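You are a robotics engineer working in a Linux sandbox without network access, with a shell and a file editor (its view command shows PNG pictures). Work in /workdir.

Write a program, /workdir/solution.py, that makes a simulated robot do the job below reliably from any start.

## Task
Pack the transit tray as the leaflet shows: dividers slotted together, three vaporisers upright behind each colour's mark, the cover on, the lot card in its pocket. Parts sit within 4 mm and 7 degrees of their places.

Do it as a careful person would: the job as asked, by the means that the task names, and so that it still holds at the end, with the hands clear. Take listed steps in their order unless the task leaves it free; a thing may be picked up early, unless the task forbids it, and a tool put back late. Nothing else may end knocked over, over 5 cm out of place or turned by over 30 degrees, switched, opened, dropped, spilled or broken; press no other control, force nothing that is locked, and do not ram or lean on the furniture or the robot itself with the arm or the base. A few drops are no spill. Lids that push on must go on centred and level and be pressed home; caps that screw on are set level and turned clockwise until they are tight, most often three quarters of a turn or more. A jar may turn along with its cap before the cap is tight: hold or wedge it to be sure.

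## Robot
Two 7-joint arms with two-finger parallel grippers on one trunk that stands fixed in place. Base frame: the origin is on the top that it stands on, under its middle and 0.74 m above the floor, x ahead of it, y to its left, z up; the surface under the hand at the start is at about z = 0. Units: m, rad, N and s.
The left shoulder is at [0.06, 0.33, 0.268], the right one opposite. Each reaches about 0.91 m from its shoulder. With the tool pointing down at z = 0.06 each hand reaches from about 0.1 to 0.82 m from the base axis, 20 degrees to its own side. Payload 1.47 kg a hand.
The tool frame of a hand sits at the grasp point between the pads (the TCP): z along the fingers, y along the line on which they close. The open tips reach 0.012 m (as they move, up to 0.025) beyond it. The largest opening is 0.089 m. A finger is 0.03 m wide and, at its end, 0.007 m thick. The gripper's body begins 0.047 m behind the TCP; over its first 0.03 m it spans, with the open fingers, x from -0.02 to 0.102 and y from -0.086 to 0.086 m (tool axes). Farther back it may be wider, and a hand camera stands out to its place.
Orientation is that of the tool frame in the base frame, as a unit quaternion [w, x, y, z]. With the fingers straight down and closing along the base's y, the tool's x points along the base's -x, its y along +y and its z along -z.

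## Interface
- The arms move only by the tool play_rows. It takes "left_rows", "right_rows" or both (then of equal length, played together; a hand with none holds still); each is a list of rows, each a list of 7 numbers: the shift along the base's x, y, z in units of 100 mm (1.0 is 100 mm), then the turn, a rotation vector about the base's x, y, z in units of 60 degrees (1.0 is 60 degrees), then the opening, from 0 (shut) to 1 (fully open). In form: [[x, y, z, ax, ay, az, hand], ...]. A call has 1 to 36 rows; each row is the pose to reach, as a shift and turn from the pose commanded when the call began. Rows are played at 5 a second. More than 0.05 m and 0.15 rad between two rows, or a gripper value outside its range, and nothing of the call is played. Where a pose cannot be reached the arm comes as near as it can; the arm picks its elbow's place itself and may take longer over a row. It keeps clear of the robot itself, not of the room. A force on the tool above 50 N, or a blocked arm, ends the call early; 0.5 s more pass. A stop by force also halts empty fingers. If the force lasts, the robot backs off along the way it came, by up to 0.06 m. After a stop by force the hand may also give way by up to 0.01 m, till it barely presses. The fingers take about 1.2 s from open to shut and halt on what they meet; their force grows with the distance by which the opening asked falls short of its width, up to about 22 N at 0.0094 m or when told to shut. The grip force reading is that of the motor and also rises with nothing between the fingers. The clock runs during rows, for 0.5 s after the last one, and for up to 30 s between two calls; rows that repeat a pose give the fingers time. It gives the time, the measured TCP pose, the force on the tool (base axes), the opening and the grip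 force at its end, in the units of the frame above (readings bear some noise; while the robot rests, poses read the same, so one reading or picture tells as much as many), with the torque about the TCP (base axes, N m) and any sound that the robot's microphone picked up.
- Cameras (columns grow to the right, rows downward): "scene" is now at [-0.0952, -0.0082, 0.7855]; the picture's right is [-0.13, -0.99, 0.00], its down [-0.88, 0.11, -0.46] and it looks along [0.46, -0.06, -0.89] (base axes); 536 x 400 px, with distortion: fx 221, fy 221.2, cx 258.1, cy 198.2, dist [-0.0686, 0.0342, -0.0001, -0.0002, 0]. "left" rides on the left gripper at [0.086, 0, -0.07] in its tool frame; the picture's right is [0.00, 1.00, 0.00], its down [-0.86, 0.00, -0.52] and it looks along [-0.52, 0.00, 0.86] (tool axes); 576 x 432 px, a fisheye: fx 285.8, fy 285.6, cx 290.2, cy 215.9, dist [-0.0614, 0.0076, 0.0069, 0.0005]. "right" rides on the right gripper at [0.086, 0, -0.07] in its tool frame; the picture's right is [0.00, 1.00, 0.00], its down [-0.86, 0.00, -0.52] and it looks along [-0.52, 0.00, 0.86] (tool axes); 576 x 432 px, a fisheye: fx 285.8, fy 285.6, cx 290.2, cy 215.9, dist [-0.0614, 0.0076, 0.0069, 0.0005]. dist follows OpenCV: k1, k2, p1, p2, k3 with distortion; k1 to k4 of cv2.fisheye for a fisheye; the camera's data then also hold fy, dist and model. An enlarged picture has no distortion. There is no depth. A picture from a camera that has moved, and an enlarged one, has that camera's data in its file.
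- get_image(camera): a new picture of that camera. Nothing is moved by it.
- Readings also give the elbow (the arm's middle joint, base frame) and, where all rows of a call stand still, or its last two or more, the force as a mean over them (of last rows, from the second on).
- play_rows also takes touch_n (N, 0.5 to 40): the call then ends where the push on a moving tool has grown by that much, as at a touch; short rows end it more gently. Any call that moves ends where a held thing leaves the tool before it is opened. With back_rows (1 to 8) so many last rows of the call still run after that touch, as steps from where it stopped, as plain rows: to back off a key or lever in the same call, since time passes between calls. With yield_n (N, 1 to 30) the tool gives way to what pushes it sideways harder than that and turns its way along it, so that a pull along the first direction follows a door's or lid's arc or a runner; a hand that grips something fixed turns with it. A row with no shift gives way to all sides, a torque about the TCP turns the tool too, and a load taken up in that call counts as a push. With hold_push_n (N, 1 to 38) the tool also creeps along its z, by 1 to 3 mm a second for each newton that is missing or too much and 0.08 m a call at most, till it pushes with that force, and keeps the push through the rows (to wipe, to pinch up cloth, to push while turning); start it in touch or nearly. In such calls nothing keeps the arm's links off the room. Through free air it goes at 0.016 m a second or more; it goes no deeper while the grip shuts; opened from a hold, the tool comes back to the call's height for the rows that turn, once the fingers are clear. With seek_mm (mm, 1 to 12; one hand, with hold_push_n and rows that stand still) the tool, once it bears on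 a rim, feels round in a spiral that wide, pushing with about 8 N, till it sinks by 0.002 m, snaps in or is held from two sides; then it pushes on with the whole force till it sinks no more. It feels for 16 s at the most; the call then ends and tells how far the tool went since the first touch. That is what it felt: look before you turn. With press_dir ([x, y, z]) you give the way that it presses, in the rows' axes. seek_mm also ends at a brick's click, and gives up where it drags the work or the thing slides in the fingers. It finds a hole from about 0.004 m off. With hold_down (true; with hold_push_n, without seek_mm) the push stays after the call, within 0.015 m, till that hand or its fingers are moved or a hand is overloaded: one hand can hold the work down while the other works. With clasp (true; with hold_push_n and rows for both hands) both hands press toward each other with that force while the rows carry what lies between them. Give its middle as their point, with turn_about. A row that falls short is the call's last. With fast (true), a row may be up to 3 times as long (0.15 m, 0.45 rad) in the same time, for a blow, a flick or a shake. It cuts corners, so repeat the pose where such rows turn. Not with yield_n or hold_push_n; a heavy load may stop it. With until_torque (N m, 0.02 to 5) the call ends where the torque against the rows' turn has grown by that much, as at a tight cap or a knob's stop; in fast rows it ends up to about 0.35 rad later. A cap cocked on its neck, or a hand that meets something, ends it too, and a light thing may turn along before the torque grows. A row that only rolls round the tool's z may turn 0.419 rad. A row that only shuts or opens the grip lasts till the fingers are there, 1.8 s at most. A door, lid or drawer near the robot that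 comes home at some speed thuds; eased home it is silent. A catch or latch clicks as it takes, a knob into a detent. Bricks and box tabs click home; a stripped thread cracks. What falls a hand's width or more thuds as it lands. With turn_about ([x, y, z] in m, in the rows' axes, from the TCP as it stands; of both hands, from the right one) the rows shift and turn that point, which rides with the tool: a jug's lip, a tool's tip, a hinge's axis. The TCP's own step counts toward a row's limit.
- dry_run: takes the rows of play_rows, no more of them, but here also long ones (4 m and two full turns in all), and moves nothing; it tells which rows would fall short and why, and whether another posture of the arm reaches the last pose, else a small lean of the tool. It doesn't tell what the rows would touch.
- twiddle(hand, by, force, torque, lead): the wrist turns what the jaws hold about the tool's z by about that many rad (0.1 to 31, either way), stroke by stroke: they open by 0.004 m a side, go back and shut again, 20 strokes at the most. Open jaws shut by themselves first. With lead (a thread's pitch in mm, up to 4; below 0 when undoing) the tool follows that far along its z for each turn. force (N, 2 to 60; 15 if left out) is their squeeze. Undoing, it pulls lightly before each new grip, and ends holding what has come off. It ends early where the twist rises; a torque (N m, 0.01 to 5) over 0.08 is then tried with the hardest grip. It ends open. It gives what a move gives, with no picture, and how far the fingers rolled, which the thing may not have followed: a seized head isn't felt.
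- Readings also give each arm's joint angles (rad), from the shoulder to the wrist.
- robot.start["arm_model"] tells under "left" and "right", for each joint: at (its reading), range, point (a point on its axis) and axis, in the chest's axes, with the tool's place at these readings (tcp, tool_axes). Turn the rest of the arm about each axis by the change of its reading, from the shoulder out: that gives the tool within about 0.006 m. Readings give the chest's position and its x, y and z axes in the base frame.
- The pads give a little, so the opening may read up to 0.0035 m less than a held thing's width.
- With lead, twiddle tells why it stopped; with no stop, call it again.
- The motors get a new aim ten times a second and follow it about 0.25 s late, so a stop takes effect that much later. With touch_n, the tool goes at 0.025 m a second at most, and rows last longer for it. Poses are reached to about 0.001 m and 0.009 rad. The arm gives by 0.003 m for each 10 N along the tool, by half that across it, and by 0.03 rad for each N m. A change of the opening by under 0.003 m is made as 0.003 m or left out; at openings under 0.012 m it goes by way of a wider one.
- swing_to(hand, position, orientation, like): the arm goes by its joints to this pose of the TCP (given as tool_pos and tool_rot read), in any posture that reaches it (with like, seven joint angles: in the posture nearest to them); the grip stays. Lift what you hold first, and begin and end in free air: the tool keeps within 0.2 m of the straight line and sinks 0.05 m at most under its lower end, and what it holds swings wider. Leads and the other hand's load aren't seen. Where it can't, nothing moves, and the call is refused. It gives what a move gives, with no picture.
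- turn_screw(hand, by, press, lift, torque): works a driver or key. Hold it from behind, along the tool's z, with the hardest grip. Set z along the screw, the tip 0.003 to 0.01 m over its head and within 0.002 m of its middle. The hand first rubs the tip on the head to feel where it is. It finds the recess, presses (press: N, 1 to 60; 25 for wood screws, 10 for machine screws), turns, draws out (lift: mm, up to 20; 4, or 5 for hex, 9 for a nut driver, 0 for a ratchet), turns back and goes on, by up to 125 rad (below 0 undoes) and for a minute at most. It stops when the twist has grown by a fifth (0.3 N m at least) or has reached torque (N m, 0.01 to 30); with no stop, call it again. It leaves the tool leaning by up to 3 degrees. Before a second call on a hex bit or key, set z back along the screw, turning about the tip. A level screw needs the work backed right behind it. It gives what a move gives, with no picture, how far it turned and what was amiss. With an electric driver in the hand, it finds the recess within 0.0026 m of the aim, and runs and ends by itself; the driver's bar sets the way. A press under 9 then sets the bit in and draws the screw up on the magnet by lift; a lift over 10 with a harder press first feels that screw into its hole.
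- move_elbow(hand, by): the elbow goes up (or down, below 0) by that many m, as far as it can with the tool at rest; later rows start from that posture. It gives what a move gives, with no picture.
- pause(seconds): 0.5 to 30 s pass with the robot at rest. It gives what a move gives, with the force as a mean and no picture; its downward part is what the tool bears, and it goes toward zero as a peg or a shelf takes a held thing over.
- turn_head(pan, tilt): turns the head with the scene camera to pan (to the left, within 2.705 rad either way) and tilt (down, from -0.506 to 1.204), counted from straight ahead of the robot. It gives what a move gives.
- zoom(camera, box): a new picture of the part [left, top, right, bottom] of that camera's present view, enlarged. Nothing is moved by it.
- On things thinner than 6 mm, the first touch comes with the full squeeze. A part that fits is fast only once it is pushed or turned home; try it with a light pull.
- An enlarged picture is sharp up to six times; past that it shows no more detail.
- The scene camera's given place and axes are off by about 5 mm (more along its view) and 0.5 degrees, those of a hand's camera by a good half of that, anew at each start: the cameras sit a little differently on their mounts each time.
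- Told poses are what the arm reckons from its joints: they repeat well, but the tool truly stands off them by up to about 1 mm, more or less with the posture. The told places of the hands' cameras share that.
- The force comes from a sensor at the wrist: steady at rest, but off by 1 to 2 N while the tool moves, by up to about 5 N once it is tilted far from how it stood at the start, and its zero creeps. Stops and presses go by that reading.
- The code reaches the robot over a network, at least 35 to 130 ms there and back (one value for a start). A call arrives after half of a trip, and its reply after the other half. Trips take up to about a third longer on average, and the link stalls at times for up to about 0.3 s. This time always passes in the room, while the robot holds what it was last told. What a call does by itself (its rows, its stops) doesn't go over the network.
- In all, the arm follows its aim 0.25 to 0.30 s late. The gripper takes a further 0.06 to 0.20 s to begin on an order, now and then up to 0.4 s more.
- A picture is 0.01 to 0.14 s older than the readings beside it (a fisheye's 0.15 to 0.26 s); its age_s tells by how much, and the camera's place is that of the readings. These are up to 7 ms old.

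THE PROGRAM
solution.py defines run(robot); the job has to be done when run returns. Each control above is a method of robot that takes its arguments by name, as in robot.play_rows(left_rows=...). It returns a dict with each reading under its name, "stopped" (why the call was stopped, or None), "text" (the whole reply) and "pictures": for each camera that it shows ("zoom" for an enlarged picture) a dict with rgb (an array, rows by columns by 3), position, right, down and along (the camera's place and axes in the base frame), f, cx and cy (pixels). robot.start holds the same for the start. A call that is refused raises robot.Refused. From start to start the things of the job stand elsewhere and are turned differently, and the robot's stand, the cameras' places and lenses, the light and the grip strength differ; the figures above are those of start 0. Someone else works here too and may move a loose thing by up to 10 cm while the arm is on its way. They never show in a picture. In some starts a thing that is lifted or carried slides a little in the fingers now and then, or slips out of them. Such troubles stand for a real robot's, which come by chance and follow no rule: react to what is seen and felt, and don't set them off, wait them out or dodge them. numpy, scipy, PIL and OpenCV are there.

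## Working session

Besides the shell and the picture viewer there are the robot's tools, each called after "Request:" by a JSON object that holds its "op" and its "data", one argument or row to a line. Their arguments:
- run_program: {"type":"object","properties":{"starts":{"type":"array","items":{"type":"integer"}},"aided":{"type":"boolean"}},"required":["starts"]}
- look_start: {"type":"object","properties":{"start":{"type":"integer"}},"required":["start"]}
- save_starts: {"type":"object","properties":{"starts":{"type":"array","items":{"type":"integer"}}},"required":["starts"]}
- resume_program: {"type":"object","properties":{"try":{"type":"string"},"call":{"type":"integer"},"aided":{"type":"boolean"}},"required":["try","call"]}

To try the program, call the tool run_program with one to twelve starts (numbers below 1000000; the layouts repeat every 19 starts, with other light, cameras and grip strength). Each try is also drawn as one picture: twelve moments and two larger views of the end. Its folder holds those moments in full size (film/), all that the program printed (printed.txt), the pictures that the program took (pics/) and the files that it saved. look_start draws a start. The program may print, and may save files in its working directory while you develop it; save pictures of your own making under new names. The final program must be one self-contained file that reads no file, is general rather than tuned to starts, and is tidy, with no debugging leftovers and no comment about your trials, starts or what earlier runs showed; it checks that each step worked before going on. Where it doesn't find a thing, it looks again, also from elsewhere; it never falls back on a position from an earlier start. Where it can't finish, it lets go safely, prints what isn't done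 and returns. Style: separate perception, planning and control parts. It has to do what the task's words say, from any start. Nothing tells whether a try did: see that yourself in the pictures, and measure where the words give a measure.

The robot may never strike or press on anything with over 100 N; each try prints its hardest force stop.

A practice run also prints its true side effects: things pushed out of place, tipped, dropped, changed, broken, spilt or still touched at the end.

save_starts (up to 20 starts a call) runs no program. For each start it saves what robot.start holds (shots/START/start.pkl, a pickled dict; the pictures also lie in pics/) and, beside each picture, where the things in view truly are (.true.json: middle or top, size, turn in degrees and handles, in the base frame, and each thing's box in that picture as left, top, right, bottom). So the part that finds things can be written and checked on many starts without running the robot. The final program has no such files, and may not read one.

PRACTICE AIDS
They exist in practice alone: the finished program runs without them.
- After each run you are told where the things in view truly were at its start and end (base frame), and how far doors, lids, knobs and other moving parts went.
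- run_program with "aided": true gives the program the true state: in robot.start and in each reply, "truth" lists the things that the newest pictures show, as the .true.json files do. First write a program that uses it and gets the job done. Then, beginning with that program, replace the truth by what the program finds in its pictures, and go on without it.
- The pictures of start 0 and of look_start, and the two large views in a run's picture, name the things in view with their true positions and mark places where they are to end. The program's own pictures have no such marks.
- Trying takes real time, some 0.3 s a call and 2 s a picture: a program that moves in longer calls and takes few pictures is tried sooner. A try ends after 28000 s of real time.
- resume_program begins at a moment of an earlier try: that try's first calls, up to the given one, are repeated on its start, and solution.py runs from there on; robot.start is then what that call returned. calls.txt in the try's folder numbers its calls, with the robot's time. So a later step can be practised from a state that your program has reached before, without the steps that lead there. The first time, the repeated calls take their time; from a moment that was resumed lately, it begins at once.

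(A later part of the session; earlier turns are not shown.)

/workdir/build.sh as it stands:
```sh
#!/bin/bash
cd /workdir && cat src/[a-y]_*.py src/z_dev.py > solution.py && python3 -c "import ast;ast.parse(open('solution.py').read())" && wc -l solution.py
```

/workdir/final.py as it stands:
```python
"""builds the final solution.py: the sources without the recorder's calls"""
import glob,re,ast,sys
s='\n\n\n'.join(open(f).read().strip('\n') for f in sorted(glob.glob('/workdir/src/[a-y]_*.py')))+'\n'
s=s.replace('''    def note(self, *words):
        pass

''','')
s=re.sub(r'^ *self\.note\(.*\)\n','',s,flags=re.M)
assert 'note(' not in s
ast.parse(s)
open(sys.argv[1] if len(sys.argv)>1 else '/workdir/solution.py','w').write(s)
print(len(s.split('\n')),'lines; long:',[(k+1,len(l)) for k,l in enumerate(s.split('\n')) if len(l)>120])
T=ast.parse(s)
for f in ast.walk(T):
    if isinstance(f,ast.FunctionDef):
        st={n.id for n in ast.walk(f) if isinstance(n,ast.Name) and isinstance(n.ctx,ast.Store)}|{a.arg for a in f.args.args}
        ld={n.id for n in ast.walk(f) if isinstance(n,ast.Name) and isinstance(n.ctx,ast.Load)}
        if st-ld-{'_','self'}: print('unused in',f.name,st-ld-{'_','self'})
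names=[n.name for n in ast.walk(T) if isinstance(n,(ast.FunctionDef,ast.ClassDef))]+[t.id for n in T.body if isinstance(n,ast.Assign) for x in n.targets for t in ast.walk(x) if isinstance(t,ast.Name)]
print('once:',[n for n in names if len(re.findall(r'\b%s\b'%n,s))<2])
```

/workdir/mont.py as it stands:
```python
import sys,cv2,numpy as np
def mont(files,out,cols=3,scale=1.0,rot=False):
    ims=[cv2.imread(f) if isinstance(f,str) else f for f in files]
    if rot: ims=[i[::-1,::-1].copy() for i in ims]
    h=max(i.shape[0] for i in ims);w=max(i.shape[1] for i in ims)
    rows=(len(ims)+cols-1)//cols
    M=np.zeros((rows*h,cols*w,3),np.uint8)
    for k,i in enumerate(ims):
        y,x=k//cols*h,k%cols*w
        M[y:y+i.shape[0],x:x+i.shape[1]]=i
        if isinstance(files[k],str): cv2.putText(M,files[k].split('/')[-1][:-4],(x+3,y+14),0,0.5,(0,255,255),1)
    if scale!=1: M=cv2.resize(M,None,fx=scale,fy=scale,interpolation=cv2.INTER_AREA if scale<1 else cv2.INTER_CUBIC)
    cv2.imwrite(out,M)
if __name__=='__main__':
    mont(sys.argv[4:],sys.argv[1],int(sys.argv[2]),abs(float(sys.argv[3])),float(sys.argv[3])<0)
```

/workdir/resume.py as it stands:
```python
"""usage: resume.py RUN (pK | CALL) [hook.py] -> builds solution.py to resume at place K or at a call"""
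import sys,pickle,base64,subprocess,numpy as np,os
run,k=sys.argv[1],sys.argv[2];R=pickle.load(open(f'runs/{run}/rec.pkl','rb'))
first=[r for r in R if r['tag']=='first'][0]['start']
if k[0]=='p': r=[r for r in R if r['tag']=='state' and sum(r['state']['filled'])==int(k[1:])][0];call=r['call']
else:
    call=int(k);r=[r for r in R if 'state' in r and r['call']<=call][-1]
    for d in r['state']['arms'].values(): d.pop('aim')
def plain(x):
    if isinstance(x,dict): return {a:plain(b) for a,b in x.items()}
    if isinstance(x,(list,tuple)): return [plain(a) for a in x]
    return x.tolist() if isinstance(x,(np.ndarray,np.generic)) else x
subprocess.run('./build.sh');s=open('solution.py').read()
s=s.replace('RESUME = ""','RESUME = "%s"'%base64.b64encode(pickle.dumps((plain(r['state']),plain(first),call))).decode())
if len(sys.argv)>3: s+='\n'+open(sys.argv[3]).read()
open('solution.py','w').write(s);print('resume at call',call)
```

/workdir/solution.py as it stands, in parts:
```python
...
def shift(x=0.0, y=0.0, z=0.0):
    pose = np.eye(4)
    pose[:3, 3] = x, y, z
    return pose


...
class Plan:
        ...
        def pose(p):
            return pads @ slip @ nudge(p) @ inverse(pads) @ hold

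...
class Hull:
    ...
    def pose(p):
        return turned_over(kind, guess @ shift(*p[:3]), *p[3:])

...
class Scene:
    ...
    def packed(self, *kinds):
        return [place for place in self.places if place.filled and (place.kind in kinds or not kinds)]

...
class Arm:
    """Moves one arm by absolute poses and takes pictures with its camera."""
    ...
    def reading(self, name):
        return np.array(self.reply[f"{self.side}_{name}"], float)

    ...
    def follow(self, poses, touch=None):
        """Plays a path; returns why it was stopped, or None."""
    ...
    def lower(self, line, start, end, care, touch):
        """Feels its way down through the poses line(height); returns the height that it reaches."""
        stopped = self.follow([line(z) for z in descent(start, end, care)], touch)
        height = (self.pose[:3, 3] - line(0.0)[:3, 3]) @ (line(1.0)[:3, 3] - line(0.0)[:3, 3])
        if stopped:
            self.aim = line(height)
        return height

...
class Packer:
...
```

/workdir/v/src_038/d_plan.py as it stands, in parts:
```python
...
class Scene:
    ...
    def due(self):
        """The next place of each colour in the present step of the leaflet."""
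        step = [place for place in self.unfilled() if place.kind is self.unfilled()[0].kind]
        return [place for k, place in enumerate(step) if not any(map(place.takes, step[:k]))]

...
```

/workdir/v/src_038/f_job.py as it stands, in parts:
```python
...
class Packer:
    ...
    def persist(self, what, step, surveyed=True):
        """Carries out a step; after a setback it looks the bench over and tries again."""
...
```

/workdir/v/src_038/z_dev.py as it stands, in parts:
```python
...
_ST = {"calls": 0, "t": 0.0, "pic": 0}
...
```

View /workdir/v/m1.jpg

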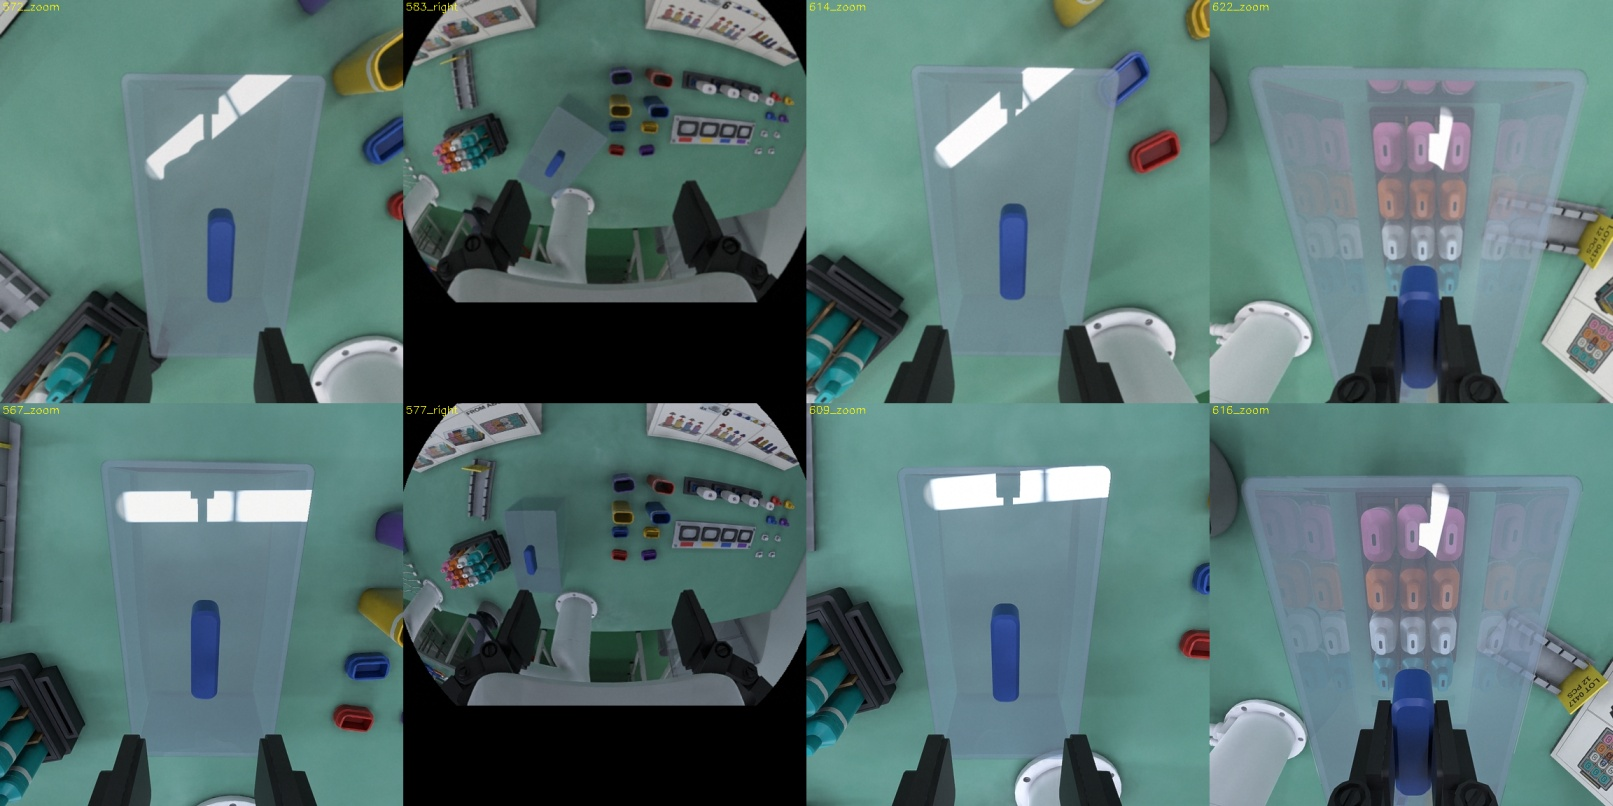

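```bash
cd /workdir && cat > h12.py <<'E'

class _Cut(Exception): pass
_note0 = Packer.note
def _note1(self, what, *a):
    _note0(self, what, *a)
    if what == "SETBACK" and "no room" in a[0]: _ST["room"] = _ST.get("room", 0) + 1
    if what == "start" and (len(self.scene.packed()) >= 5 or _ST.get("room", 0) >= 1): raise _Cut("cut short on purpose")
Packer.note = _note1
E
./build.sh && cat h12.py >> solution.py
```

```text
2575 solution.py
```

Request:
{"op": "run_program", "data": {
  "starts": [209,210]
}}

```text
start 209: the program ran to its end; ended at 408 s after 246 calls; force stops 0; side effects: none; picture: runs/039_start209/film.png
truly, at the start (base frame, m): transit tray middle [0.286, -0.069, 0.019], turned -87.0 degrees; long divider middle [0.379, -0.057, 0.027], turned -91.0 degrees; long divider middle [0.403, -0.057, 0.027], turned -91.0 degrees; short divider middle [0.427, -0.057, 0.027], turned -91.0 degrees; short divider middle [0.451, -0.057, 0.027], turned -91.0 degrees; short divider middle [0.475, -0.058, 0.027], turned -91.0 degrees; lot card middle [0.499, -0.058, 0.03], turned -91.0 degrees; pink vaporiser middle [0.5, 0.184, 0.055], turned -63.0 degrees; pink vaporiser middle [0.354, 0.175, 0.055], turned -67.0 degrees; pink vaporiser middle [0.12, 0.176, 0.055], turned -114.0 degrees; orange vaporiser middle [0.431, 0.159, 0.055], turned -120.0 degrees; orange vaporiser middle [0.13, 0.044, 0.055], turned -59.0 degrees; orange vaporiser middle [0.127, 0.111, 0.055], turned 14.0 degrees; white vaporiser middle [0.217, 0.146, 0.055], turned -90.0 degrees; white vaporiser middle [0.492, 0.028, 0.055], turned -108.0 degrees; white vaporiser middle [0.473, 0.094, 0.055], turned -88.0 degrees
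truly, at the end (base frame, m): transit tray middle [0.283, -0.072, 0.019], turned -87.0 degrees; long divider middle [0.297, -0.065, 0.027], turned -87.0 degrees; long divider middle [0.269, -0.066, 0.027], turned -87.0 degrees; short divider middle [0.283, -0.065, 0.027], turned -177.0 degrees; short divider middle [0.28, -0.023, 0.027], turned -177.0 degrees; short divider middle [0.285, -0.108, 0.027], turned -176.0 degrees; lot card middle [0.499, -0.058, 0.03], turned -91.0 degrees; pink vaporiser middle [0.5, 0.184, 0.055], turned -63.0 degrees; pink vaporiser middle [0.354, 0.175, 0.055], turned -67.0 degrees; pink vaporiser middle [0.12, 0.176, 0.055], turned -114.0 degrees; orange vaporiser middle [0.431, 0.159, 0.055], turned -120.0 degrees; orange vaporiser middle [0.13, 0.044, 0.055], turned -59.0 degrees; orange vaporiser middle [0.127, 0.111, 0.055], turned 14.0 degrees; white vaporiser middle [0.217, 0.146, 0.055], turned -90.0 degrees; white vaporiser middle [0.492, 0.028, 0.055], turned -108.0 degrees; white vaporiser middle [0.473, 0.094, 0.055], turned -88.0 degrees
<run_path>._Cut: cut short on purpose

start 210: the program ran to its end; ended at 496 s after 290 calls; force stops 0; side effects: none; picture: runs/039_start210/film.png
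truly, at the start (base frame, m): transit tray middle [0.227, -0.054, 0.019], turned -101.0 degrees; long divider middle [0.332, -0.07, 0.027], turned -90.0 degrees; long divider middle [0.356, -0.07, 0.027], turned -90.0 degrees; short divider middle [0.38, -0.07, 0.027], turned -90.0 degrees; short divider middle [0.404, -0.07, 0.027], turned -90.0 degrees; short divider middle [0.428, -0.07, 0.027], turned -90.0 degrees; lot card middle [0.452, -0.07, 0.03], turned -90.0 degrees; pink vaporiser middle [0.403, 0.273, 0.055], turned -90.0 degrees; pink vaporiser middle [0.309, 0.175, 0.055], turned -96.0 degrees; pink vaporiser middle [0.083, 0.121, 0.055], turned -129.0 degrees; orange vaporiser middle [0.433, 0.101, 0.055], turned -61.0 degrees; orange vaporiser middle [0.202, 0.099, 0.055], turned -71.0 degrees; orange vaporiser middle [0.14, 0.168, 0.055], turned -87.0 degrees; white vaporiser middle [0.232, 0.18, 0.055], turned -94.0 degrees; white vaporiser middle [0.392, 0.027, 0.055], turned -77.0 degrees; white vaporiser middle [0.303, 0.117, 0.055], turned -96.0 degrees
truly, at the end (base frame, m): transit tray middle [0.226, -0.055, 0.019], turned -101.0 degrees; long divider middle [0.242, -0.052, 0.027], turned -101.0 degrees; long divider middle [0.214, -0.046, 0.027], turned -101.0 degrees; short divider middle [0.228, -0.049, 0.027], turned 169.0 degrees; short divider middle [0.236, -0.007, 0.027], turned 169.0 degrees; short divider middle [0.22, -0.09, 0.027], turned 169.0 degrees; lot card middle [0.451, -0.07, 0.03], turned -90.0 degrees; pink vaporiser middle [0.403, 0.273, 0.055], turned -90.0 degrees; pink vaporiser middle [0.309, 0.175, 0.055], turned -96.0 degrees; pink vaporiser middle [0.083, 0.121, 0.055], turned -129.0 degrees; orange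 vaporiser middle [0.433, 0.101, 0.055], turned -61.0 degrees; orange vaporiser middle [0.202, 0.099, 0.055], turned -71.0 degrees; orange vaporiser middle [0.14, 0.168, 0.055], turned -87.0 degrees; white vaporiser middle [0.232, 0.18, 0.055], turned -94.0 degrees; white vaporiser middle [0.392, 0.027, 0.055], turned -77.0 degrees; white vaporiser middle [0.303, 0.117, 0.055], turned -96.0 degrees
long divider: the right arm was held up: stopped in row 5 (right hand): the held thing left the tool; the commanded pose is now the measured one
<run_path>._Cut: cut short on purpose
```

```bash
cd /workdir && sed -n 1,70p runs/039_start209/log.txt | cut -c1-170; grep -n get_image runs/038_start209/calls.txt | awk '{print $1}' | tr '\n' ' '; echo; ls runs/038_start209/pics | grep png | head -70 | tr '\n' ' '; echo; grep -n get_image runs/038_start210/calls.txt | awk '{print $1,$2}' | tr '\n' ' '
```

```text
[  30   36.0] survey 8 tray [285. -55. -88.] l(378,-55) l(402,-54) s(426,-53) s(449,-52) s(473,-51) l(497,-50) c(282,-285) p(353,182) p(498,188) p(124,183) o(429,166) o(1
[  55   80.3] calibrate right 4 mount [-0.3 -0.2  1.3 -0.1 -0.1 -0. ] tray [285.4 -61.2 -86.4] q 0.76
[  81  116.6] calibrate left 4 mount [ 3.9 -1.4 -8.6 -0.4  0.3  0.1] tray [285.2 -61.4 -86.4] q 0.81
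[  81  116.6] marks ['pink', 'orange', 'white', 'teal'] 0.9974707
[  81  116.6] ===== long divider
[  86  128.5] route left 0.0 cost 0.0 w 2.6 grasp [377.5 -54.6 -88. ] tilt 0 
[  89  131.6] examine  long divider [378.6 -56.9 -90.6] moved [ 1.  -2.3 -2.6] q 0.91
[  92  140.3] gripped 2.4 25.0 [0.  0.1 0.5]
[  96  144.6] sight hold [ 0.2  0.   0.   0.  -0.   0.1] q 0.85 tray [ 0.5  0.1 -0. ] q 0.75
[ 100  150.8] sight hold [ 0.  -0.1  0.1 -0.  -0.   0. ] q 0.90 tray [ 0.3 -0.1 -0. ] q 0.80
[ 103  155.8]   toe  at [-1.1  0.2 33.6  0.   3.9  0. ] F [-0.4  0.1  0. ] T [-3.4 -6.8  0. ] w 2.4
[ 104  157.2]   slid  at [ 0.8 -0.2 33.7  0.1  4.   0. ] F [-2.8 -0.1  1. ] T [ 2.9 -1.2  1. ] w 2.4
[ 105  159.8]   heel  at [ 1.6  0.4 27.3 -0.1  0.2  0. ] F [-2.1 -0.1  0.5] T [ 1.7 -4.1  1. ] w 2.4
[ 106  162.5]   lowered  at [ 0.8 -0.   0.4 -0.2  0.1  0. ] F [-2.8 -1.2  7.1] T [-9.7  4.6  0. ] w 2.4
[ 111  175.3] pressed True 0.5 [-0.2  0.7  1.1]
[ 114  178.0] confirm [1.7 0.2 0. ] q 0.73
[ 114  178.0] ===== long divider
[ 119  183.1] route left 0.0 cost 0.0 w 2.6 grasp [401.5 -53.8 -88. ] tilt 0 
[ 122  185.6] examine  long divider [402.7 -57.3 -90.6] moved [ 1.2 -3.5 -2.6] q 0.90
[ 125  194.5] gripped 2.4 24.9 [0.1 0.  0.5]
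[ 129  199.1] sight hold [ 0.3  0.   0.1  0.  -0.   0.1] q 0.85 tray [ 0.9  0.4 -0.1] q 0.87
[ 133  205.4] sight hold [ 0.1  0.   0.1 -0.  -0.   0. ] q 0.82 tray [ 0.5 -0.1  0. ] q 0.83
[ 136  210.4]   toe  at [-1.5  0.1 33.1 -0.   4.  -0.1] F [0.1 0.3 0.2] T [-5.9  1.4  2. ] w 2.4
[ 137  211.8]   slid  at [ 0.  -0.1 33.2  0.1  4.   0. ] F [-2.2  0.4  0.6] T [-0.5  8.   4. ] w 2.4
[ 138  214.3]   heel  at [ 2.6 -0.1 27.7 -0.2  0.2  0.2] F [-1.4  0.1  0.3] T [-1.6  6.1  4. ] w 2.4
[ 139  217.5]   lowered STOP at [ 1.1 -0.2  0.8 -0.2  0.1  0.1] F [-0.5 -0.2  1. ] T [-0.4 -6.   0. ] w 2.4
[ 144  230.0] pressed True 0.1 [0.1 0.4 1.1]
[ 147  232.7] confirm [1.2 0.1 0.2] q 0.67
[ 147  232.7] ===== short divider
[ 152  237.8] route left 0.0 cost 0.1 w 2.6 grasp [425.5 -52.9 -88. ] tilt 0 
[ 155  240.4] examine  short divider [426.9 -57.3 -90.6] moved [ 1.4 -4.4 -2.6] q 0.90
[ 158  249.1] gripped 2.4 24.6 [0.2 0.1 0.7]
[ 162  256.1] sight hold [ 0.1 -0.  -0.  -0.   0.   0.1] q 0.79 tray [ 1.4 -0.2  0.2] q 0.70
[ 166  262.0] sight hold [-0.  0. -0. -0.  0.  0.] q 0.77 tray [ 0.1 -0.3  0. ] q 0.71
[ 169  268.8]   toe  at [-2.  -0.  13.7 -0.   6.1 -0. ] F [-0.2 -0.2  0.5] T [ 4.7 -5.3 -0. ] w 2.4
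[ 170  270.2]   slid  at [ 0.4 -0.5 13.7 -0.2  6.3  0.1] F [-2.1 -0.1  0.5] T [9.5 7.4 2. ] w 2.4
[ 171  272.8]   heel  at [ 1.8 -0.1  7.9 -0.1  0.1 -0. ] F [-0.4  0.1  0.3] T [-0.9  1.1  1. ] w 2.4
[ 172  275.2]   lowered  at [ 0.2  0.   0.1 -0.1  0.1 -0. ] F [-0.2 -0.3  0.2] T [ 6.7 -4.4  2. ] w 2.4
[ 177  288.1] pressed True 0.5 [0.2 0.2 1.3]
[ 180  290.7] confirm [-1.  -0.1  0. ] q 0.93
[ 180  290.7] ===== short divider
[ 185  297.1] route left 0.0 cost 0.1 w 2.6 grasp [449.5 -52.1 -88. ] tilt 0 
[ 188  299.6] examine  short divider [450.7 -57.7 -90.5] moved [ 1.2 -5.6 -2.5] q 0.97
[ 191  308.1] gripped 2.4 25.0 [0.1 0.1 0.8]
[ 195  315.2] sight hold [ 0.4 -0.  -0.  -0.  -0.   0.1] q 0.78 tray [-0.1 -1.   0.1] q 0.78
[ 199  321.0] sight hold [-0.   0.  -0.  -0.   0.   0.1] q 0.72 tray [ 0.2  0.1 -0.1] q 0.73
[ 202  327.9]   toe  at [-1.8 -0.3 13.7 -0.   6.3 -0.1] F [-0.1 -0.3  0.6] T [ 5.7 -4.4  1. ] w 2.4
[ 203  329.2]   slid  at [ 0.6  0.  13.7 -0.   6.3 -0.1] F [-0.5 -0.4  0.5] T [ 9.  -0.6  2. ] w 2.4
[ 204  331.8]   heel  at [ 2.   0.1  8.7 -0.1  0.1  0. ] F [-0.2 -0.4  0.6] T [5.1 1.7 2. ] w 2.4
[ 205  334.2]   lowered  at [-0.4  0.2  0.2 -0.1  0.   0. ] F [ 0.1 -0.4  0.2] T [ 5.  -0.3  2. ] w 2.4
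[ 210  346.4] pressed True 0.6 [0.1 0.3 1.2]
[ 213  349.1] confirm [-3.7  0.4  0.1] q 0.86
[ 213  349.1] ===== short divider
[ 218  355.6] route left 0.0 cost 0.1 w 2.6 grasp [473.5 -51.2 -88. ] tilt 0 
[ 221  358.2] examine  short divider [474.7 -57.7 -90.5] moved [ 1.2 -6.5 -2.5] q 0.90
[ 224  366.7] gripped 2.4 24.4 [0.2 0.3 0.3]
[ 228  373.9] sight hold [ 0.5 -0.  -0.  -0.  -0.   0.1] q 0.87 tray [-0.6 -0.6  0.3] q 0.76
[ 232  379.7] sight hold [-0.1  0.   0.  -0.   0.   0.1] q 0.75 tray [ 0.3 -0.1 -0. ] q 0.72
[ 235  386.5]   toe  at [-1.5  0.5 13.7  0.2  6.4  0.1] F [ 0.1 -0.3  0.6] T [ 6.9 -1.5  1. ] w 2.4
[ 236  387.9]   slid  at [-0.2  0.  13.6  0.1  6.5  0.1] F [-2.5 -0.8  0.9] T [ 0.7 10.  -2. ] w 2.4
[ 237  390.5]   heel  at [ 1.9 -0.1  8.2 -0.1 -0.1 -0.3] F [-1.2  0.4  0.1] T [ 7.1  1.5 -0. ] w 2.4
[ 238  392.9]   lowered  at [ 0.4  0.5 -0.  -0.1 -0.2 -0.1] F [-0.1  0.1  0.5] T [-0.1 -1.   0. ] w 2.4
[ 243  405.7] pressed True 0.2 [0.3 0.5 1.6]
[ 246  408.3] confirm [-2.  -0.1 -0.2] q 0.93
[ 246  408.3] ===== pink vaporiser
[ 246  408.3] Traceback (most recent call last):
  File "solution.py", line 2571, in run
    else: _run(_Spy(robot))
          ~~~~^^^^^^^^^^^^^
  File "solution.py", line 2440, in run
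7:7 10:10 13:13 16:16 21:21 24:24 27:27 30:30 232:232 235:235 238:238 241:241 246:246 249:249 252:252 255:255 
000_left.png 000_right.png 000_scene.png 009_right.png 012_right.png 016_right.png 019_right.png 025_left.png 029_left.png 032_left.png 036_left.png 045_zoom.png 052_zoom.png 059_zoom.png 066_zoom.png 076_zoom.png 083_zoom.png 090_zoom.png 097_zoom.png 107_zoom.png 115_zoom.png 120_zoom.png 137_zoom.png 145_zoom.png 154_zoom.png 158_zoom.png 174_zoom.png 183_zoom.png 191_zoom.png 196_zoom.png 203_zoom.png 211_zoom.png 218_zoom.png 226_zoom.png 234_zoom.png 241_zoom.png 249_zoom.png 267_left.png 270_left.png 273_left.png 277_left.png 282_right.png 285_right.png 288_right.png 291_right.png 299_zoom.png 307_zoom.png 311_zoom.png 326_zoom.png 334_zoom.png 342_zoom.png 346_zoom.png 361_zoom.png 369_zoom.png 377_zoom.png 381_zoom.png 396_zoom.png 405_zoom.png 412_zoom.png 418_zoom.png 428_zoom.png 435_zoom.png 442_zoom.png 450_zoom.png 457_zoom.png 464_zoom.png 472_zoom.png 479_zoom.png 486_zoom.png 494_zoom.png 
5:5 9.0 8:8 11.5 11:11 14.8 14:14 17.6 19:19 26.1 22:22 29.3 25:25 32.2 28:28 35.6 129:129 209.0 132:132 211.8 135:135 215.1 138:138 217.8 143:143 225.6 146:146 228.9 149:149 231.8 152:152 235.2 260:260 455.3 263:263 458.0 266:266 460.9 269:269 463.7 274:274 470.4 277:277 473.1 280:280 476.4 283:283 479.7 392:392 701.3 395:395 704.0 398:398 706.8 401:401 710.1 406:406 718.2 409:409 721.0 412:412 724.4 415:415 727.1 524:524 950.8 527:527 954.1 530:530 957.0 533:533 960.3 538:538 967.3 541:541 969.8 544:544 973.4 547:547 976.8 656:656 1201.3 659:659 1203.9 662:662 1206.8 665:665 1210.2 670:670 1217.9 673:673 1221.3 676:676 1224.6 679:679 1227.2 788:788 1449.5 791:791 1452.2 794:794 1455.2 797:797 1457.8 802:802 1464.4 805:805 1467.0 808:808 1470.3 811:811 1473.6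 853:853 1558.1 856:856 1561.3 859:859 1564.1 862:862 1567.4 867:867 1575.5 870:870 1578.8 873:873 1582.5 876:876 1585.8 1238:1238 2259.5 1241:1241 2262.0 1244:1244 2264.9 1247:1247 2268.3 1252:1252 2277.0 1255:1255 2280.4 1258:1258 2283.7 1261:1261 2287.1 1459:1459 2659.8 1462:1462 2662.3 1465:1465 2665.2 1468:1468 2667.9 1473:1473 2676.1 1476:1476 2678.8 1479:1479 2682.2 1482:1482 2685.5 
```

```bash
cd /workdir && P=runs/038_start209/pics; python3 mont.py v/m1.jpg 3 0.9 $P/174_zoom.png $P/191_zoom.png $P/196_zoom.png $P/203_zoom.png $P/226_zoom.png $P/249_zoom.png; sed -n 160,232p runs/038_start209/calls.txt | tr '\n' ';'
```

```text
160 261.5 s play_rows;161 262.6 s pause;162 262.6 s zoom;163 263.8 s play_rows;164 267.3 s play_rows;165 268.4 s pause;166 268.4 s zoom;167 269.6 s play_rows;168 270.8 s play_rows;169 274.8 s play_rows;170 275.8 s play_rows;171 277.0 s play_rows;172 278.0 s pause;173 278.1 s zoom;174 279.2 s play_rows;175 280.4 s play_rows;176 284.5 s play_rows;177 285.5 s play_rows;178 286.7 s play_rows;179 287.8 s pause;180 287.8 s zoom;181 289.0 s play_rows;182 290.4 s play_rows;183 294.2 s play_rows;184 295.2 s play_rows;185 296.4 s play_rows;186 297.4 s pause;187 297.5 s zoom;188 298.6 s play_rows;189 299.8 s play_rows;190 304.1 s play_rows;191 305.1 s play_rows;192 306.3 s play_rows;193 307.4 s pause;194 307.4 s zoom;195 308.6 s play_rows;196 309.8 s play_rows;197 313.9 s play_rows;198 314.9 s play_rows;199 316.0 s play_rows;200 317.1 s pause;201 317.2 s zoom;202 318.3 s play_rows;203 319.5 s play_rows;204 323.6 s play_rows;205 324.6 s play_rows;206 325.8 s play_rows;207 326.9 s pause;208 326.9 s zoom;209 328.0 s play_rows;210 329.2 s play_rows;211 333.3 s play_rows;212 334.3 s play_rows;213 335.5 s play_rows;214 336.6 s pause;215 336.6 s zoom;216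 337.8 s play_rows;217 339.0 s play_rows;218 342.9 s play_rows;219 343.9 s play_rows;220 345.1 s play_rows;221 347.1 s play_rows;222 349.2 s swing_to;223 349.2 s dry_run;224 350.8 s play_rows;225 357.9 s play_rows;226 359.4 s play_rows;227 360.9 s play_rows;228 363.1 s play_rows;229 365.3 s play_rows;230 367.7 s swing_to;231 368.8 s pause;232 368.8 s get_image;
```

View /workdir/v/m1.jpg

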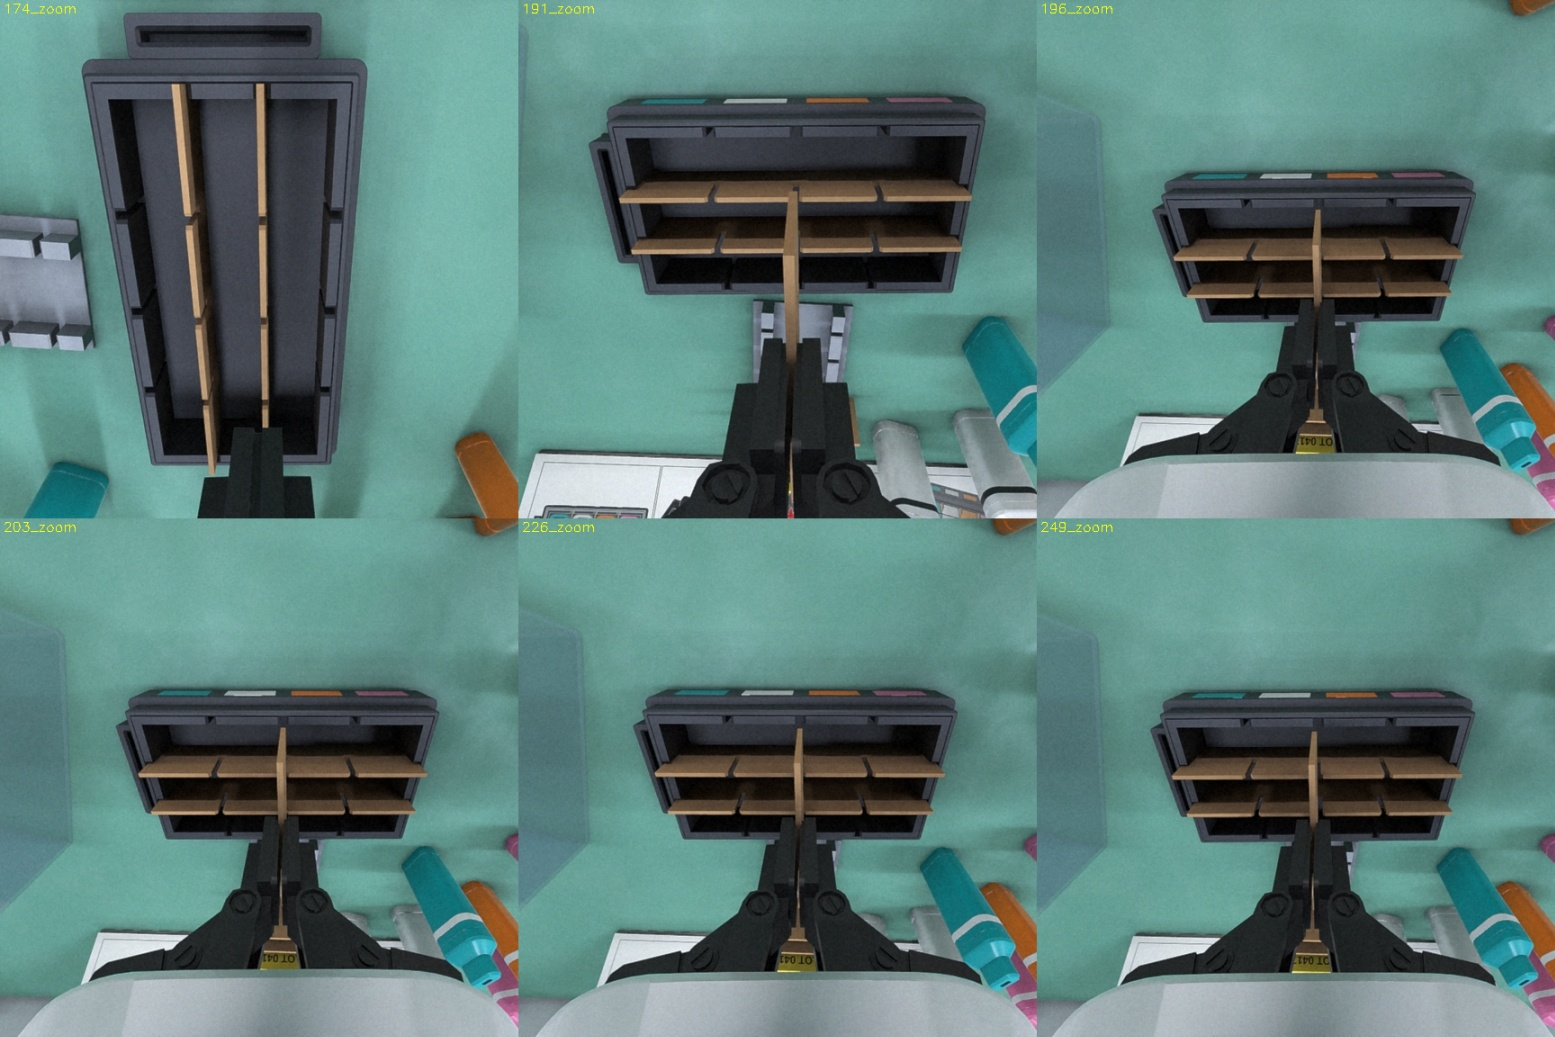

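```bash
cd /workdir && python3 final.py v/clean.py && cat > h13.py <<'E'


def run(robot):
    import json
    first = robot.start
    side = "left" if first["left_grip_width"] < 0.01 and first["left_tool_pos"][2] < 0.2 else "right"
    arm = Arm.__new__(Arm)
    arm.robot, arm.side, arm.reply, arm.opening = robot, side, first, 0.0
    arm.aim = top = arm.pose
    toe = top[:3, 0] * -np.sign(top[2, 0]); toe[2] = 0; toe /= np.linalg.norm(toe)
    across = np.cross((0, 0, 1), toe)
    print(side, top[:3, 3].round(1), "toe", toe.round(2), "tool x", top[:3, 0].round(2))
    for dx, dy in [(0, 0), (-3.0, 0), (-2, 0), (-2, -1.2), (-2, 1.2), (-2, -2.2), (-2, 2.2), (0, -1.6), (0, 1.6), (-1, -1.6), (-1, 1.6), (0, 0)]:
        line = lambda z: shift(*(dx * toe + dy * across + (0, 0, z - 23.5))) @ top
        arm.follow([line(23.5)] * 2)
        z = arm.lower(line, 23.5, 0.0, (18.5, 6.8, 1.0), 8.0)
        f, t, e = arm.reading("force"), arm.reading("wrist_torque"), arm.pose[:3, 3] - line(z)[:3, 3]
        print((dx, dy), "z %.1f" % z, "F %.1f %.1f %.1f" % (f @ toe, f @ across, f[2]), "T %.1f %.1f %.1f" % (100 * t @ toe, 100 * t @ across, 100 * t[2]),
              "off %.1f %.1f" % (e @ toe, e @ across), (arm.reply["stopped"] or "")[:150])
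        arm.follow([line(z + 6), line(23.5)])
E
cat v/clean.py h13.py > solution.py
```

```text
2412 lines; long: []
once: ['run', '__str__']
```

Request:
{"op": "resume_program", "data": {
  "try": "038_start209",
  "call": 168
}}

```text
start 209: the program ran to its end; ended at 346 s after 36 calls; force stops 0; side effects: short divider is still touched; picture: runs/040_start209/film.png
truly, at the start (base frame, m): transit tray middle [0.286, -0.069, 0.019], turned -87.0 degrees; long divider middle [0.379, -0.057, 0.027], turned -91.0 degrees; long divider middle [0.403, -0.057, 0.027], turned -91.0 degrees; short divider middle [0.427, -0.057, 0.027], turned -91.0 degrees; short divider middle [0.451, -0.057, 0.027], turned -91.0 degrees; short divider middle [0.475, -0.058, 0.027], turned -91.0 degrees; lot card middle [0.499, -0.058, 0.03], turned -91.0 degrees; pink vaporiser middle [0.5, 0.184, 0.055], turned -63.0 degrees; pink vaporiser middle [0.354, 0.175, 0.055], turned -67.0 degrees; pink vaporiser middle [0.12, 0.176, 0.055], turned -114.0 degrees; orange vaporiser middle [0.431, 0.159, 0.055], turned -120.0 degrees; orange vaporiser middle [0.13, 0.044, 0.055], turned -59.0 degrees; orange vaporiser middle [0.127, 0.111, 0.055], turned 14.0 degrees; white vaporiser middle [0.217, 0.146, 0.055], turned -90.0 degrees; white vaporiser middle [0.492, 0.028, 0.055], turned -108.0 degrees; white vaporiser middle [0.473, 0.094, 0.055], turned -88.0 degrees
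truly, at the end (base frame, m): transit tray middle [0.287, -0.07, 0.019], turned -87.0 degrees; long divider middle [0.3, -0.062, 0.027], turned -87.0 degrees; long divider middle [0.272, -0.064, 0.027], turned -87.0 degrees; short divider middle [0.284, -0.064, 0.072], turned -177.0 degrees; short divider middle [0.451, -0.057, 0.027], turned -91.0 degrees; short divider middle [0.475, -0.058, 0.027], turned -91.0 degrees; lot card middle [0.499, -0.058, 0.03], turned -91.0 degrees; pink vaporiser middle [0.5, 0.184, 0.055], turned -63.0 degrees; pink vaporiser middle [0.354, 0.175, 0.055], turned -67.0 degrees; pink vaporiser middle [0.12, 0.176, 0.055], turned -114.0 degrees; orange vaporiser middle [0.431, 0.159, 0.055], turned -120.0 degrees; orange vaporiser middle [0.13, 0.044, 0.055], turned -59.0 degrees; orange vaporiser middle [0.127, 0.111, 0.055], turned 14.0 degrees; white vaporiser middle [0.217, 0.146, 0.055], turned -90.0 degrees; white vaporiser middle [0.492, 0.028, 0.055], turned -108.0 degrees; white vaporiser middle [0.473, 0.094, 0.055], turned -88.0 degrees
left [279.5 -64.8 112.9] toe [-1.   -0.06  0.  ] tool x [-0.99 -0.06 -0.11]
(0, 0) z -0.4 F -0.1 -0.1 0.5 T 4.8 -3.3 1.0 off -0.3 0.1 
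(-3.0, 0) z 7.5 F 0.8 -0.0 1.8 T 9.0 0.5 0.0 off -0.3 0.6 stopped in row 17 (left hand): the force on the tool changed by as much as was asked; the commanded pose now lies on the row's line, as far along as t
(-2, 0) z 6.5 F 1.0 -0.4 1.6 T 5.9 -2.4 1.0 off 0.1 0.4 stopped in row 18 (left hand): the force on the tool changed by as much as was asked; the commanded pose now lies on the row's line, as far along as t
(-2, -1.2) z 6.7 F 1.2 0.1 1.2 T 11.0 -0.7 2.0 off 0.1 0.8 stopped in row 18 (left hand): the force on the tool changed by as much as was asked; the commanded pose now lies on the row's line, as far along as t
(-2, 1.2) z 6.1 F 0.7 -1.3 1.3 T 7.0 0.6 -1.0 off 0.9 0.4 stopped in row 18 (left hand): the force on the tool changed by as much as was asked; the commanded pose now lies on the row's line, as far along as t
(-2, -2.2) z 6.4 F 0.5 0.1 1.4 T 4.5 -8.3 6.0 off 0.4 0.8 stopped in row 18 (left hand): the force on the tool changed by as much as was asked; the commanded pose now lies on the row's line, as far along as t
(-2, 2.2) z 6.4 F 0.4 -1.3 0.8 T 2.9 -1.2 -2.0 off 0.6 -0.6 stopped in row 17 (left hand): the force on the tool changed by as much as was asked; the commanded pose now lies on the row's line, as far along as t
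(0, -1.6) z 0.1 F 0.2 -0.1 1.0 T 10.7 -5.7 1.0 off 0.3 0.1 
(0, 1.6) z 4.3 F -0.0 -1.7 1.4 T 1.5 -8.1 -4.0 off 0.4 -0.2 stopped in row 19 (left hand): the force on the tool changed by as much as was asked; the commanded pose now lies on the row's line, as far along as t
(-1, -1.6) z 3.4 F 2.3 -0.4 0.7 T 6.3 -12.4 2.0 off 1.2 0.6 stopped in row 19 (left hand): the force on the tool changed by as much as was asked; the commanded pose now lies on the row's line, as far along as t
(-1, 1.6) z 4.2 F 0.9 -0.6 1.4 T 0.8 -4.1 -4.0 off 0.8 -0.1 stopped in row 19 (left hand): the force on the tool changed by as much as was asked; the commanded pose now lies on the row's line, as far along as t
(0, 0) z 1.8 F 0.8 -2.2 5.1 T 2.0 -16.2 -3.0 off -0.1 0.5
```

```bash
cd /workdir && sed -n 112,130p runs/038_start210/calls.txt | tr '\n' ';'; ls runs/038_start210/pics | grep png | sed -n 20,75p | tr '\n' ' '; grep -n "=====\|SETBACK\|stray\|seek\|lift" runs/039_start210/log.txt | cut -c1-200
```

```text
112 183.1 s play_rows;113 184.3 s swing_to;114 184.4 s dry_run;115 186.2 s play_rows;116 186.4 s dry_run;117 187.6 s play_rows;118 188.7 s pause;119 188.8 s zoom;120 190.3 s play_rows;121 196.2 s play_rows;122 197.8 s play_rows;123 199.7 s play_rows;124 201.3 s play_rows;125 203.4 s play_rows;126 205.6 s play_rows;127 207.8 s swing_to;128 208.9 s pause;129 209.0 s get_image;130 210.5 s swing_to;1011_zoom.png 1015_zoom.png 1019_zoom.png 1033_zoom.png 1037_zoom.png 103_zoom.png 1051_zoom.png 1060_zoom.png 1067_zoom.png 1071_zoom.png 1085_zoom.png 1093_zoom.png 1100_zoom.png 1104_zoom.png 1119_zoom.png 1127_zoom.png 112_zoom.png 1134_zoom.png 1138_zoom.png 1152_zoom.png 1174_zoom.png 1178_zoom.png 117_zoom.png 1182_zoom.png 1196_zoom.png 1202_zoom.png 1210_zoom.png 1217_zoom.png 1224_zoom.png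 1233_zoom.png 1240_zoom.png 1246_zoom.png 1254_zoom.png 1261_zoom.png 1267_zoom.png 1275_zoom.png 1282_zoom.png 1289_zoom.png 1297_zoom.png 1306_left.png 1309_left.png 1312_left.png 1315_left.png 1320_right.png 1323_right.png 1326_right.png 1329_right.png 1335_zoom.png 133_zoom.png 1341_zoom.png 1347_zoom.png 1353_zoom.png 1375_zoom.png 1379_zoom.png 1383_zoom.png 1397_zoom.png 5:[  78  117.1] ===== long divider
10:[  90  140.2] SETBACK the right arm was held up: stopped in row 5 (right hand): the held thing left the tool; the commanded pose is now the measured one
12:[ 119  175.0] ===== long divider
24:[ 151  244.4] ===== long divider
36:[ 184  300.9] ===== short divider
48:[ 217  362.0] ===== short divider
62:[ 257  434.1] ===== short divider
74:[ 290  495.6] ===== pink vaporiser
```

```bash
cd /workdir && cat > h14.py <<'E'
def RESUME_HOOK(P):
    global ATTEMPTS
    ATTEMPTS = 1
    P.persist(P.scene.due()[0], P.transfer, False)
E
python3 resume.py 039_start210 p1 h14.py
```

```text
2575 solution.py
resume at call 151
```

Request:
{"op": "resume_program", "data": {
  "try": "038_start210",
  "call": 124,
  "aided": true
}}

```text
start 210: the program ran to its end; ended at 454 s after 131 calls; force stops 0; side effects: none; picture: runs/041_start210/film.png
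truly, at the start (base frame, m): transit tray middle [0.227, -0.054, 0.019], turned -101.0 degrees; long divider middle [0.332, -0.07, 0.027], turned -90.0 degrees; long divider middle [0.356, -0.07, 0.027], turned -90.0 degrees; short divider middle [0.38, -0.07, 0.027], turned -90.0 degrees; short divider middle [0.404, -0.07, 0.027], turned -90.0 degrees; short divider middle [0.428, -0.07, 0.027], turned -90.0 degrees; lot card middle [0.452, -0.07, 0.03], turned -90.0 degrees; pink vaporiser middle [0.403, 0.273, 0.055], turned -90.0 degrees; pink vaporiser middle [0.309, 0.175, 0.055], turned -96.0 degrees; pink vaporiser middle [0.083, 0.121, 0.055], turned -129.0 degrees; orange vaporiser middle [0.433, 0.101, 0.055], turned -61.0 degrees; orange vaporiser middle [0.202, 0.099, 0.055], turned -71.0 degrees; orange vaporiser middle [0.14, 0.168, 0.055], turned -87.0 degrees; white vaporiser middle [0.232, 0.18, 0.055], turned -94.0 degrees; white vaporiser middle [0.392, 0.027, 0.055], turned -77.0 degrees; white vaporiser middle [0.303, 0.117, 0.055], turned -96.0 degrees
truly, at the end (base frame, m): transit tray middle [0.227, -0.058, 0.019], turned -101.0 degrees; long divider middle [0.242, -0.054, 0.027], turned -101.0 degrees; long divider middle [0.296, -0.062, 0.023], turned -94.0 degrees; short divider middle [0.38, -0.07, 0.027], turned -90.0 degrees; short divider middle [0.404, -0.07, 0.027], turned -90.0 degrees; short divider middle [0.428, -0.07, 0.027], turned -90.0 degrees; lot card middle [0.452, -0.07, 0.03], turned -90.0 degrees; pink vaporiser middle [0.403, 0.273, 0.055], turned -90.0 degrees; pink vaporiser middle [0.309, 0.175, 0.055], turned -96.0 degrees; pink vaporiser middle [0.083, 0.121, 0.055], turned -129.0 degrees; orange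 vaporiser middle [0.433, 0.101, 0.055], turned -61.0 degrees; orange vaporiser middle [0.202, 0.099, 0.055], turned -71.0 degrees; orange vaporiser middle [0.14, 0.168, 0.055], turned -87.0 degrees; white vaporiser middle [0.232, 0.18, 0.055], turned -94.0 degrees; white vaporiser middle [0.395, 0.027, 0.055], turned -82.0 degrees; white vaporiser middle [0.303, 0.117, 0.055], turned -96.0 degrees
long divider: there is no room round it
```

```bash
cd /workdir && cut -c1-220 runs/041_start210/log.txt; ls runs/041_start210/*.jpg | head -30; cat t49.py
```

```text
[ 156  209.7] REFUSED swing_to it found no way there; nothing moved
[ 157  209.7] DRY ['left_rows'] left hand would fall short: row 2 (row 2: the arm would meet the other arm; short by 0.038 m and 0.0 rad; no clear posture reaches the last pose from here; it does with the tool turned by 
[ 177  235.7] survey 7 tray [ 228.7  -47.2 -101.1] s(380,-72) s(404,-72) s(428,-72) l(452,-72) c(245,-315) p(310,176) p(403,273) p(83,122) o(140,169) o(434,102) o(203,100) w(233,181) w(304,118) w(392,28) t(256,275) t(433
[ 202  287.2] seek  long divider 4 mid [296.5 -62.5  23. ] z [-0.8, -0.01, 0.6] from guess 1 mm 1 deg q 0.74 ('TRUE', [-0.5, 0.5, -0.0], 'tilt', 53, 'vs 53')
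[ 202  287.2] ===== long divider
[ 202  287.2] stray long divider 5 14.1
[ 202  287.2] aside [392.5  27.5   0. ] [392.5  27.5   0. ]
[ 207  302.6] route left 0.0 cost 0.0 w 10.6 grasp [392.5  27.5 -84.2] tilt 0 
[ 210  305.7] examine white vaporiser [391.3  26.1 -76.5] moved [-1.2 -1.4  7.7] q 0.93
[ 213  311.9] gripped 10.9 28.0 [-0.2 -0.4  0. ]
[ 221  327.5] examine white vaporiser [392.9  27.1 -83.7] moved [ 0.4 -0.4  0.6] q 0.95
[ 221  327.5] stray long divider 5 14.1
[ 221  327.5] aside [392.9  27.1  -0. ] [392.9  27.1   0. ]
[ 224  336.2] route left 0.0 cost 0.0 w 10.6 grasp [392.9  27.1 -83.7] tilt 0 
[ 227  338.9] examine white vaporiser [392.9  27.1 -83.7] moved [-0.   0.  -0.1] q 0.91
[ 230  344.8] gripped 10.9 27.0 [-0.6 -0.4  0.2]
[ 236  358.9] examine white vaporiser [393.3  27.1 -83.2] moved [0.4 0.1 0.5] q 0.95
[ 236  358.9] stray long divider 5 14.1
[ 236  358.9] aside [393.3  27.1  -0. ] [393.3  27.1   0. ]
[ 239  367.4] route left 0.0 cost 0.0 w 10.6 grasp [393.3  27.1 -83.2] tilt 0 
[ 242  370.1] examine white vaporiser [393.6  27.3 -83.2] moved [ 0.3  0.2 -0.1] q 0.94
[ 245  376.4] gripped 10.9 28.5 [-0.4  0.   0. ]
[ 251  390.4] examine white vaporiser [393.6  27.2 -82.3] moved [0.3 0.  0.9] q 0.96
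[ 251  390.4] stray long divider 5 14.1
[ 251  390.4] aside [393.6  27.2  -0. ] [393.6  27.2   0. ]
[ 254  399.0] route left 0.0 cost 0.0 w 10.6 grasp [393.6  27.2 -82.3] tilt 0 
[ 257  401.7] examine white vaporiser [393.7  27.4 -82.3] moved [0.  0.2 0. ] q 0.94
[ 260  407.9] gripped 10.9 28.0 [-0.1  0.1  0.1]
[ 266  421.9] examine white vaporiser [394.   27.2 -82. ] moved [0.4 0.  0.3] q 0.95
[ 266  421.9] stray long divider 5 14.1
[ 266  421.9] aside [394.   27.2  -0. ] [394.   27.2   0. ]
[ 269  430.5] route left 0.0 cost 0.0 w 10.6 grasp [394.   27.2 -82. ] tilt 0 
[ 272  433.2] examine white vaporiser [394.3  27.2 -82. ] moved [ 0.3 -0.  -0. ] q 0.93
[ 275  439.2] gripped 10.9 27.9 [-0.3 -0.2  0. ]
[ 281  453.6] examine white vaporiser [394.4  27.  -81.7] moved [ 0.4 -0.2  0.3] q 0.96
[ 281  453.6] SETBACK there is no room round it
[ 281  453.6] end; real 249 s
runs/041_start210/o0202_seek10.jpg
runs/041_start210/o0202_seek11.jpg
runs/041_start210/o0202_seek12.jpg
runs/041_start210/o0202_seek9.jpg
runs/041_start210/o0210_examine14.jpg
runs/041_start210/o0221_examine15.jpg
runs/041_start210/o0227_examine16.jpg
runs/041_start210/o0236_examine17.jpg
runs/041_start210/o0242_examine18.jpg
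runs/041_start210/o0251_examine19.jpg
runs/041_start210/o0257_examine20.jpg
runs/041_start210/o0266_examine21.jpg
runs/041_start210/o0272_examine22.jpg
runs/041_start210/o0281_examine23.jpg
from t31 import *
for i in map(int,sys.argv[1:]):
    sc,part,M,fees,pl,ends=load(CS[i]);o=[i,CS[i]['name'],str(pl)];t=time.time()
    for _ in range(6):
        L=lifts(fees(part.pose),sc,part,ends);o.append('%.1f'%cheapest(L))
        if cheapest(L)<=EASY: break
        b=hindrance(fees(part.pose),sc,part,ends,cheapest(L));sp=b and spare_place(sc,b,part)
        if not sp: o+=['no blocker' if not b else 'no spot','push %.1f'%cheapest(pushes(fees(part.pose),sc,part,ends))];break
        n=len(routes(fees(sc.tray@sp.seat),sc,b,sp));o+=[b.pose[:2,3].round(),'->',(sc.tray@sp.seat)[:2,3].round(),'routes',n];b.pose=sc.tray@sp.seat
    print(*o,'%.0fs'%(time.time()-t),flush=True)
```

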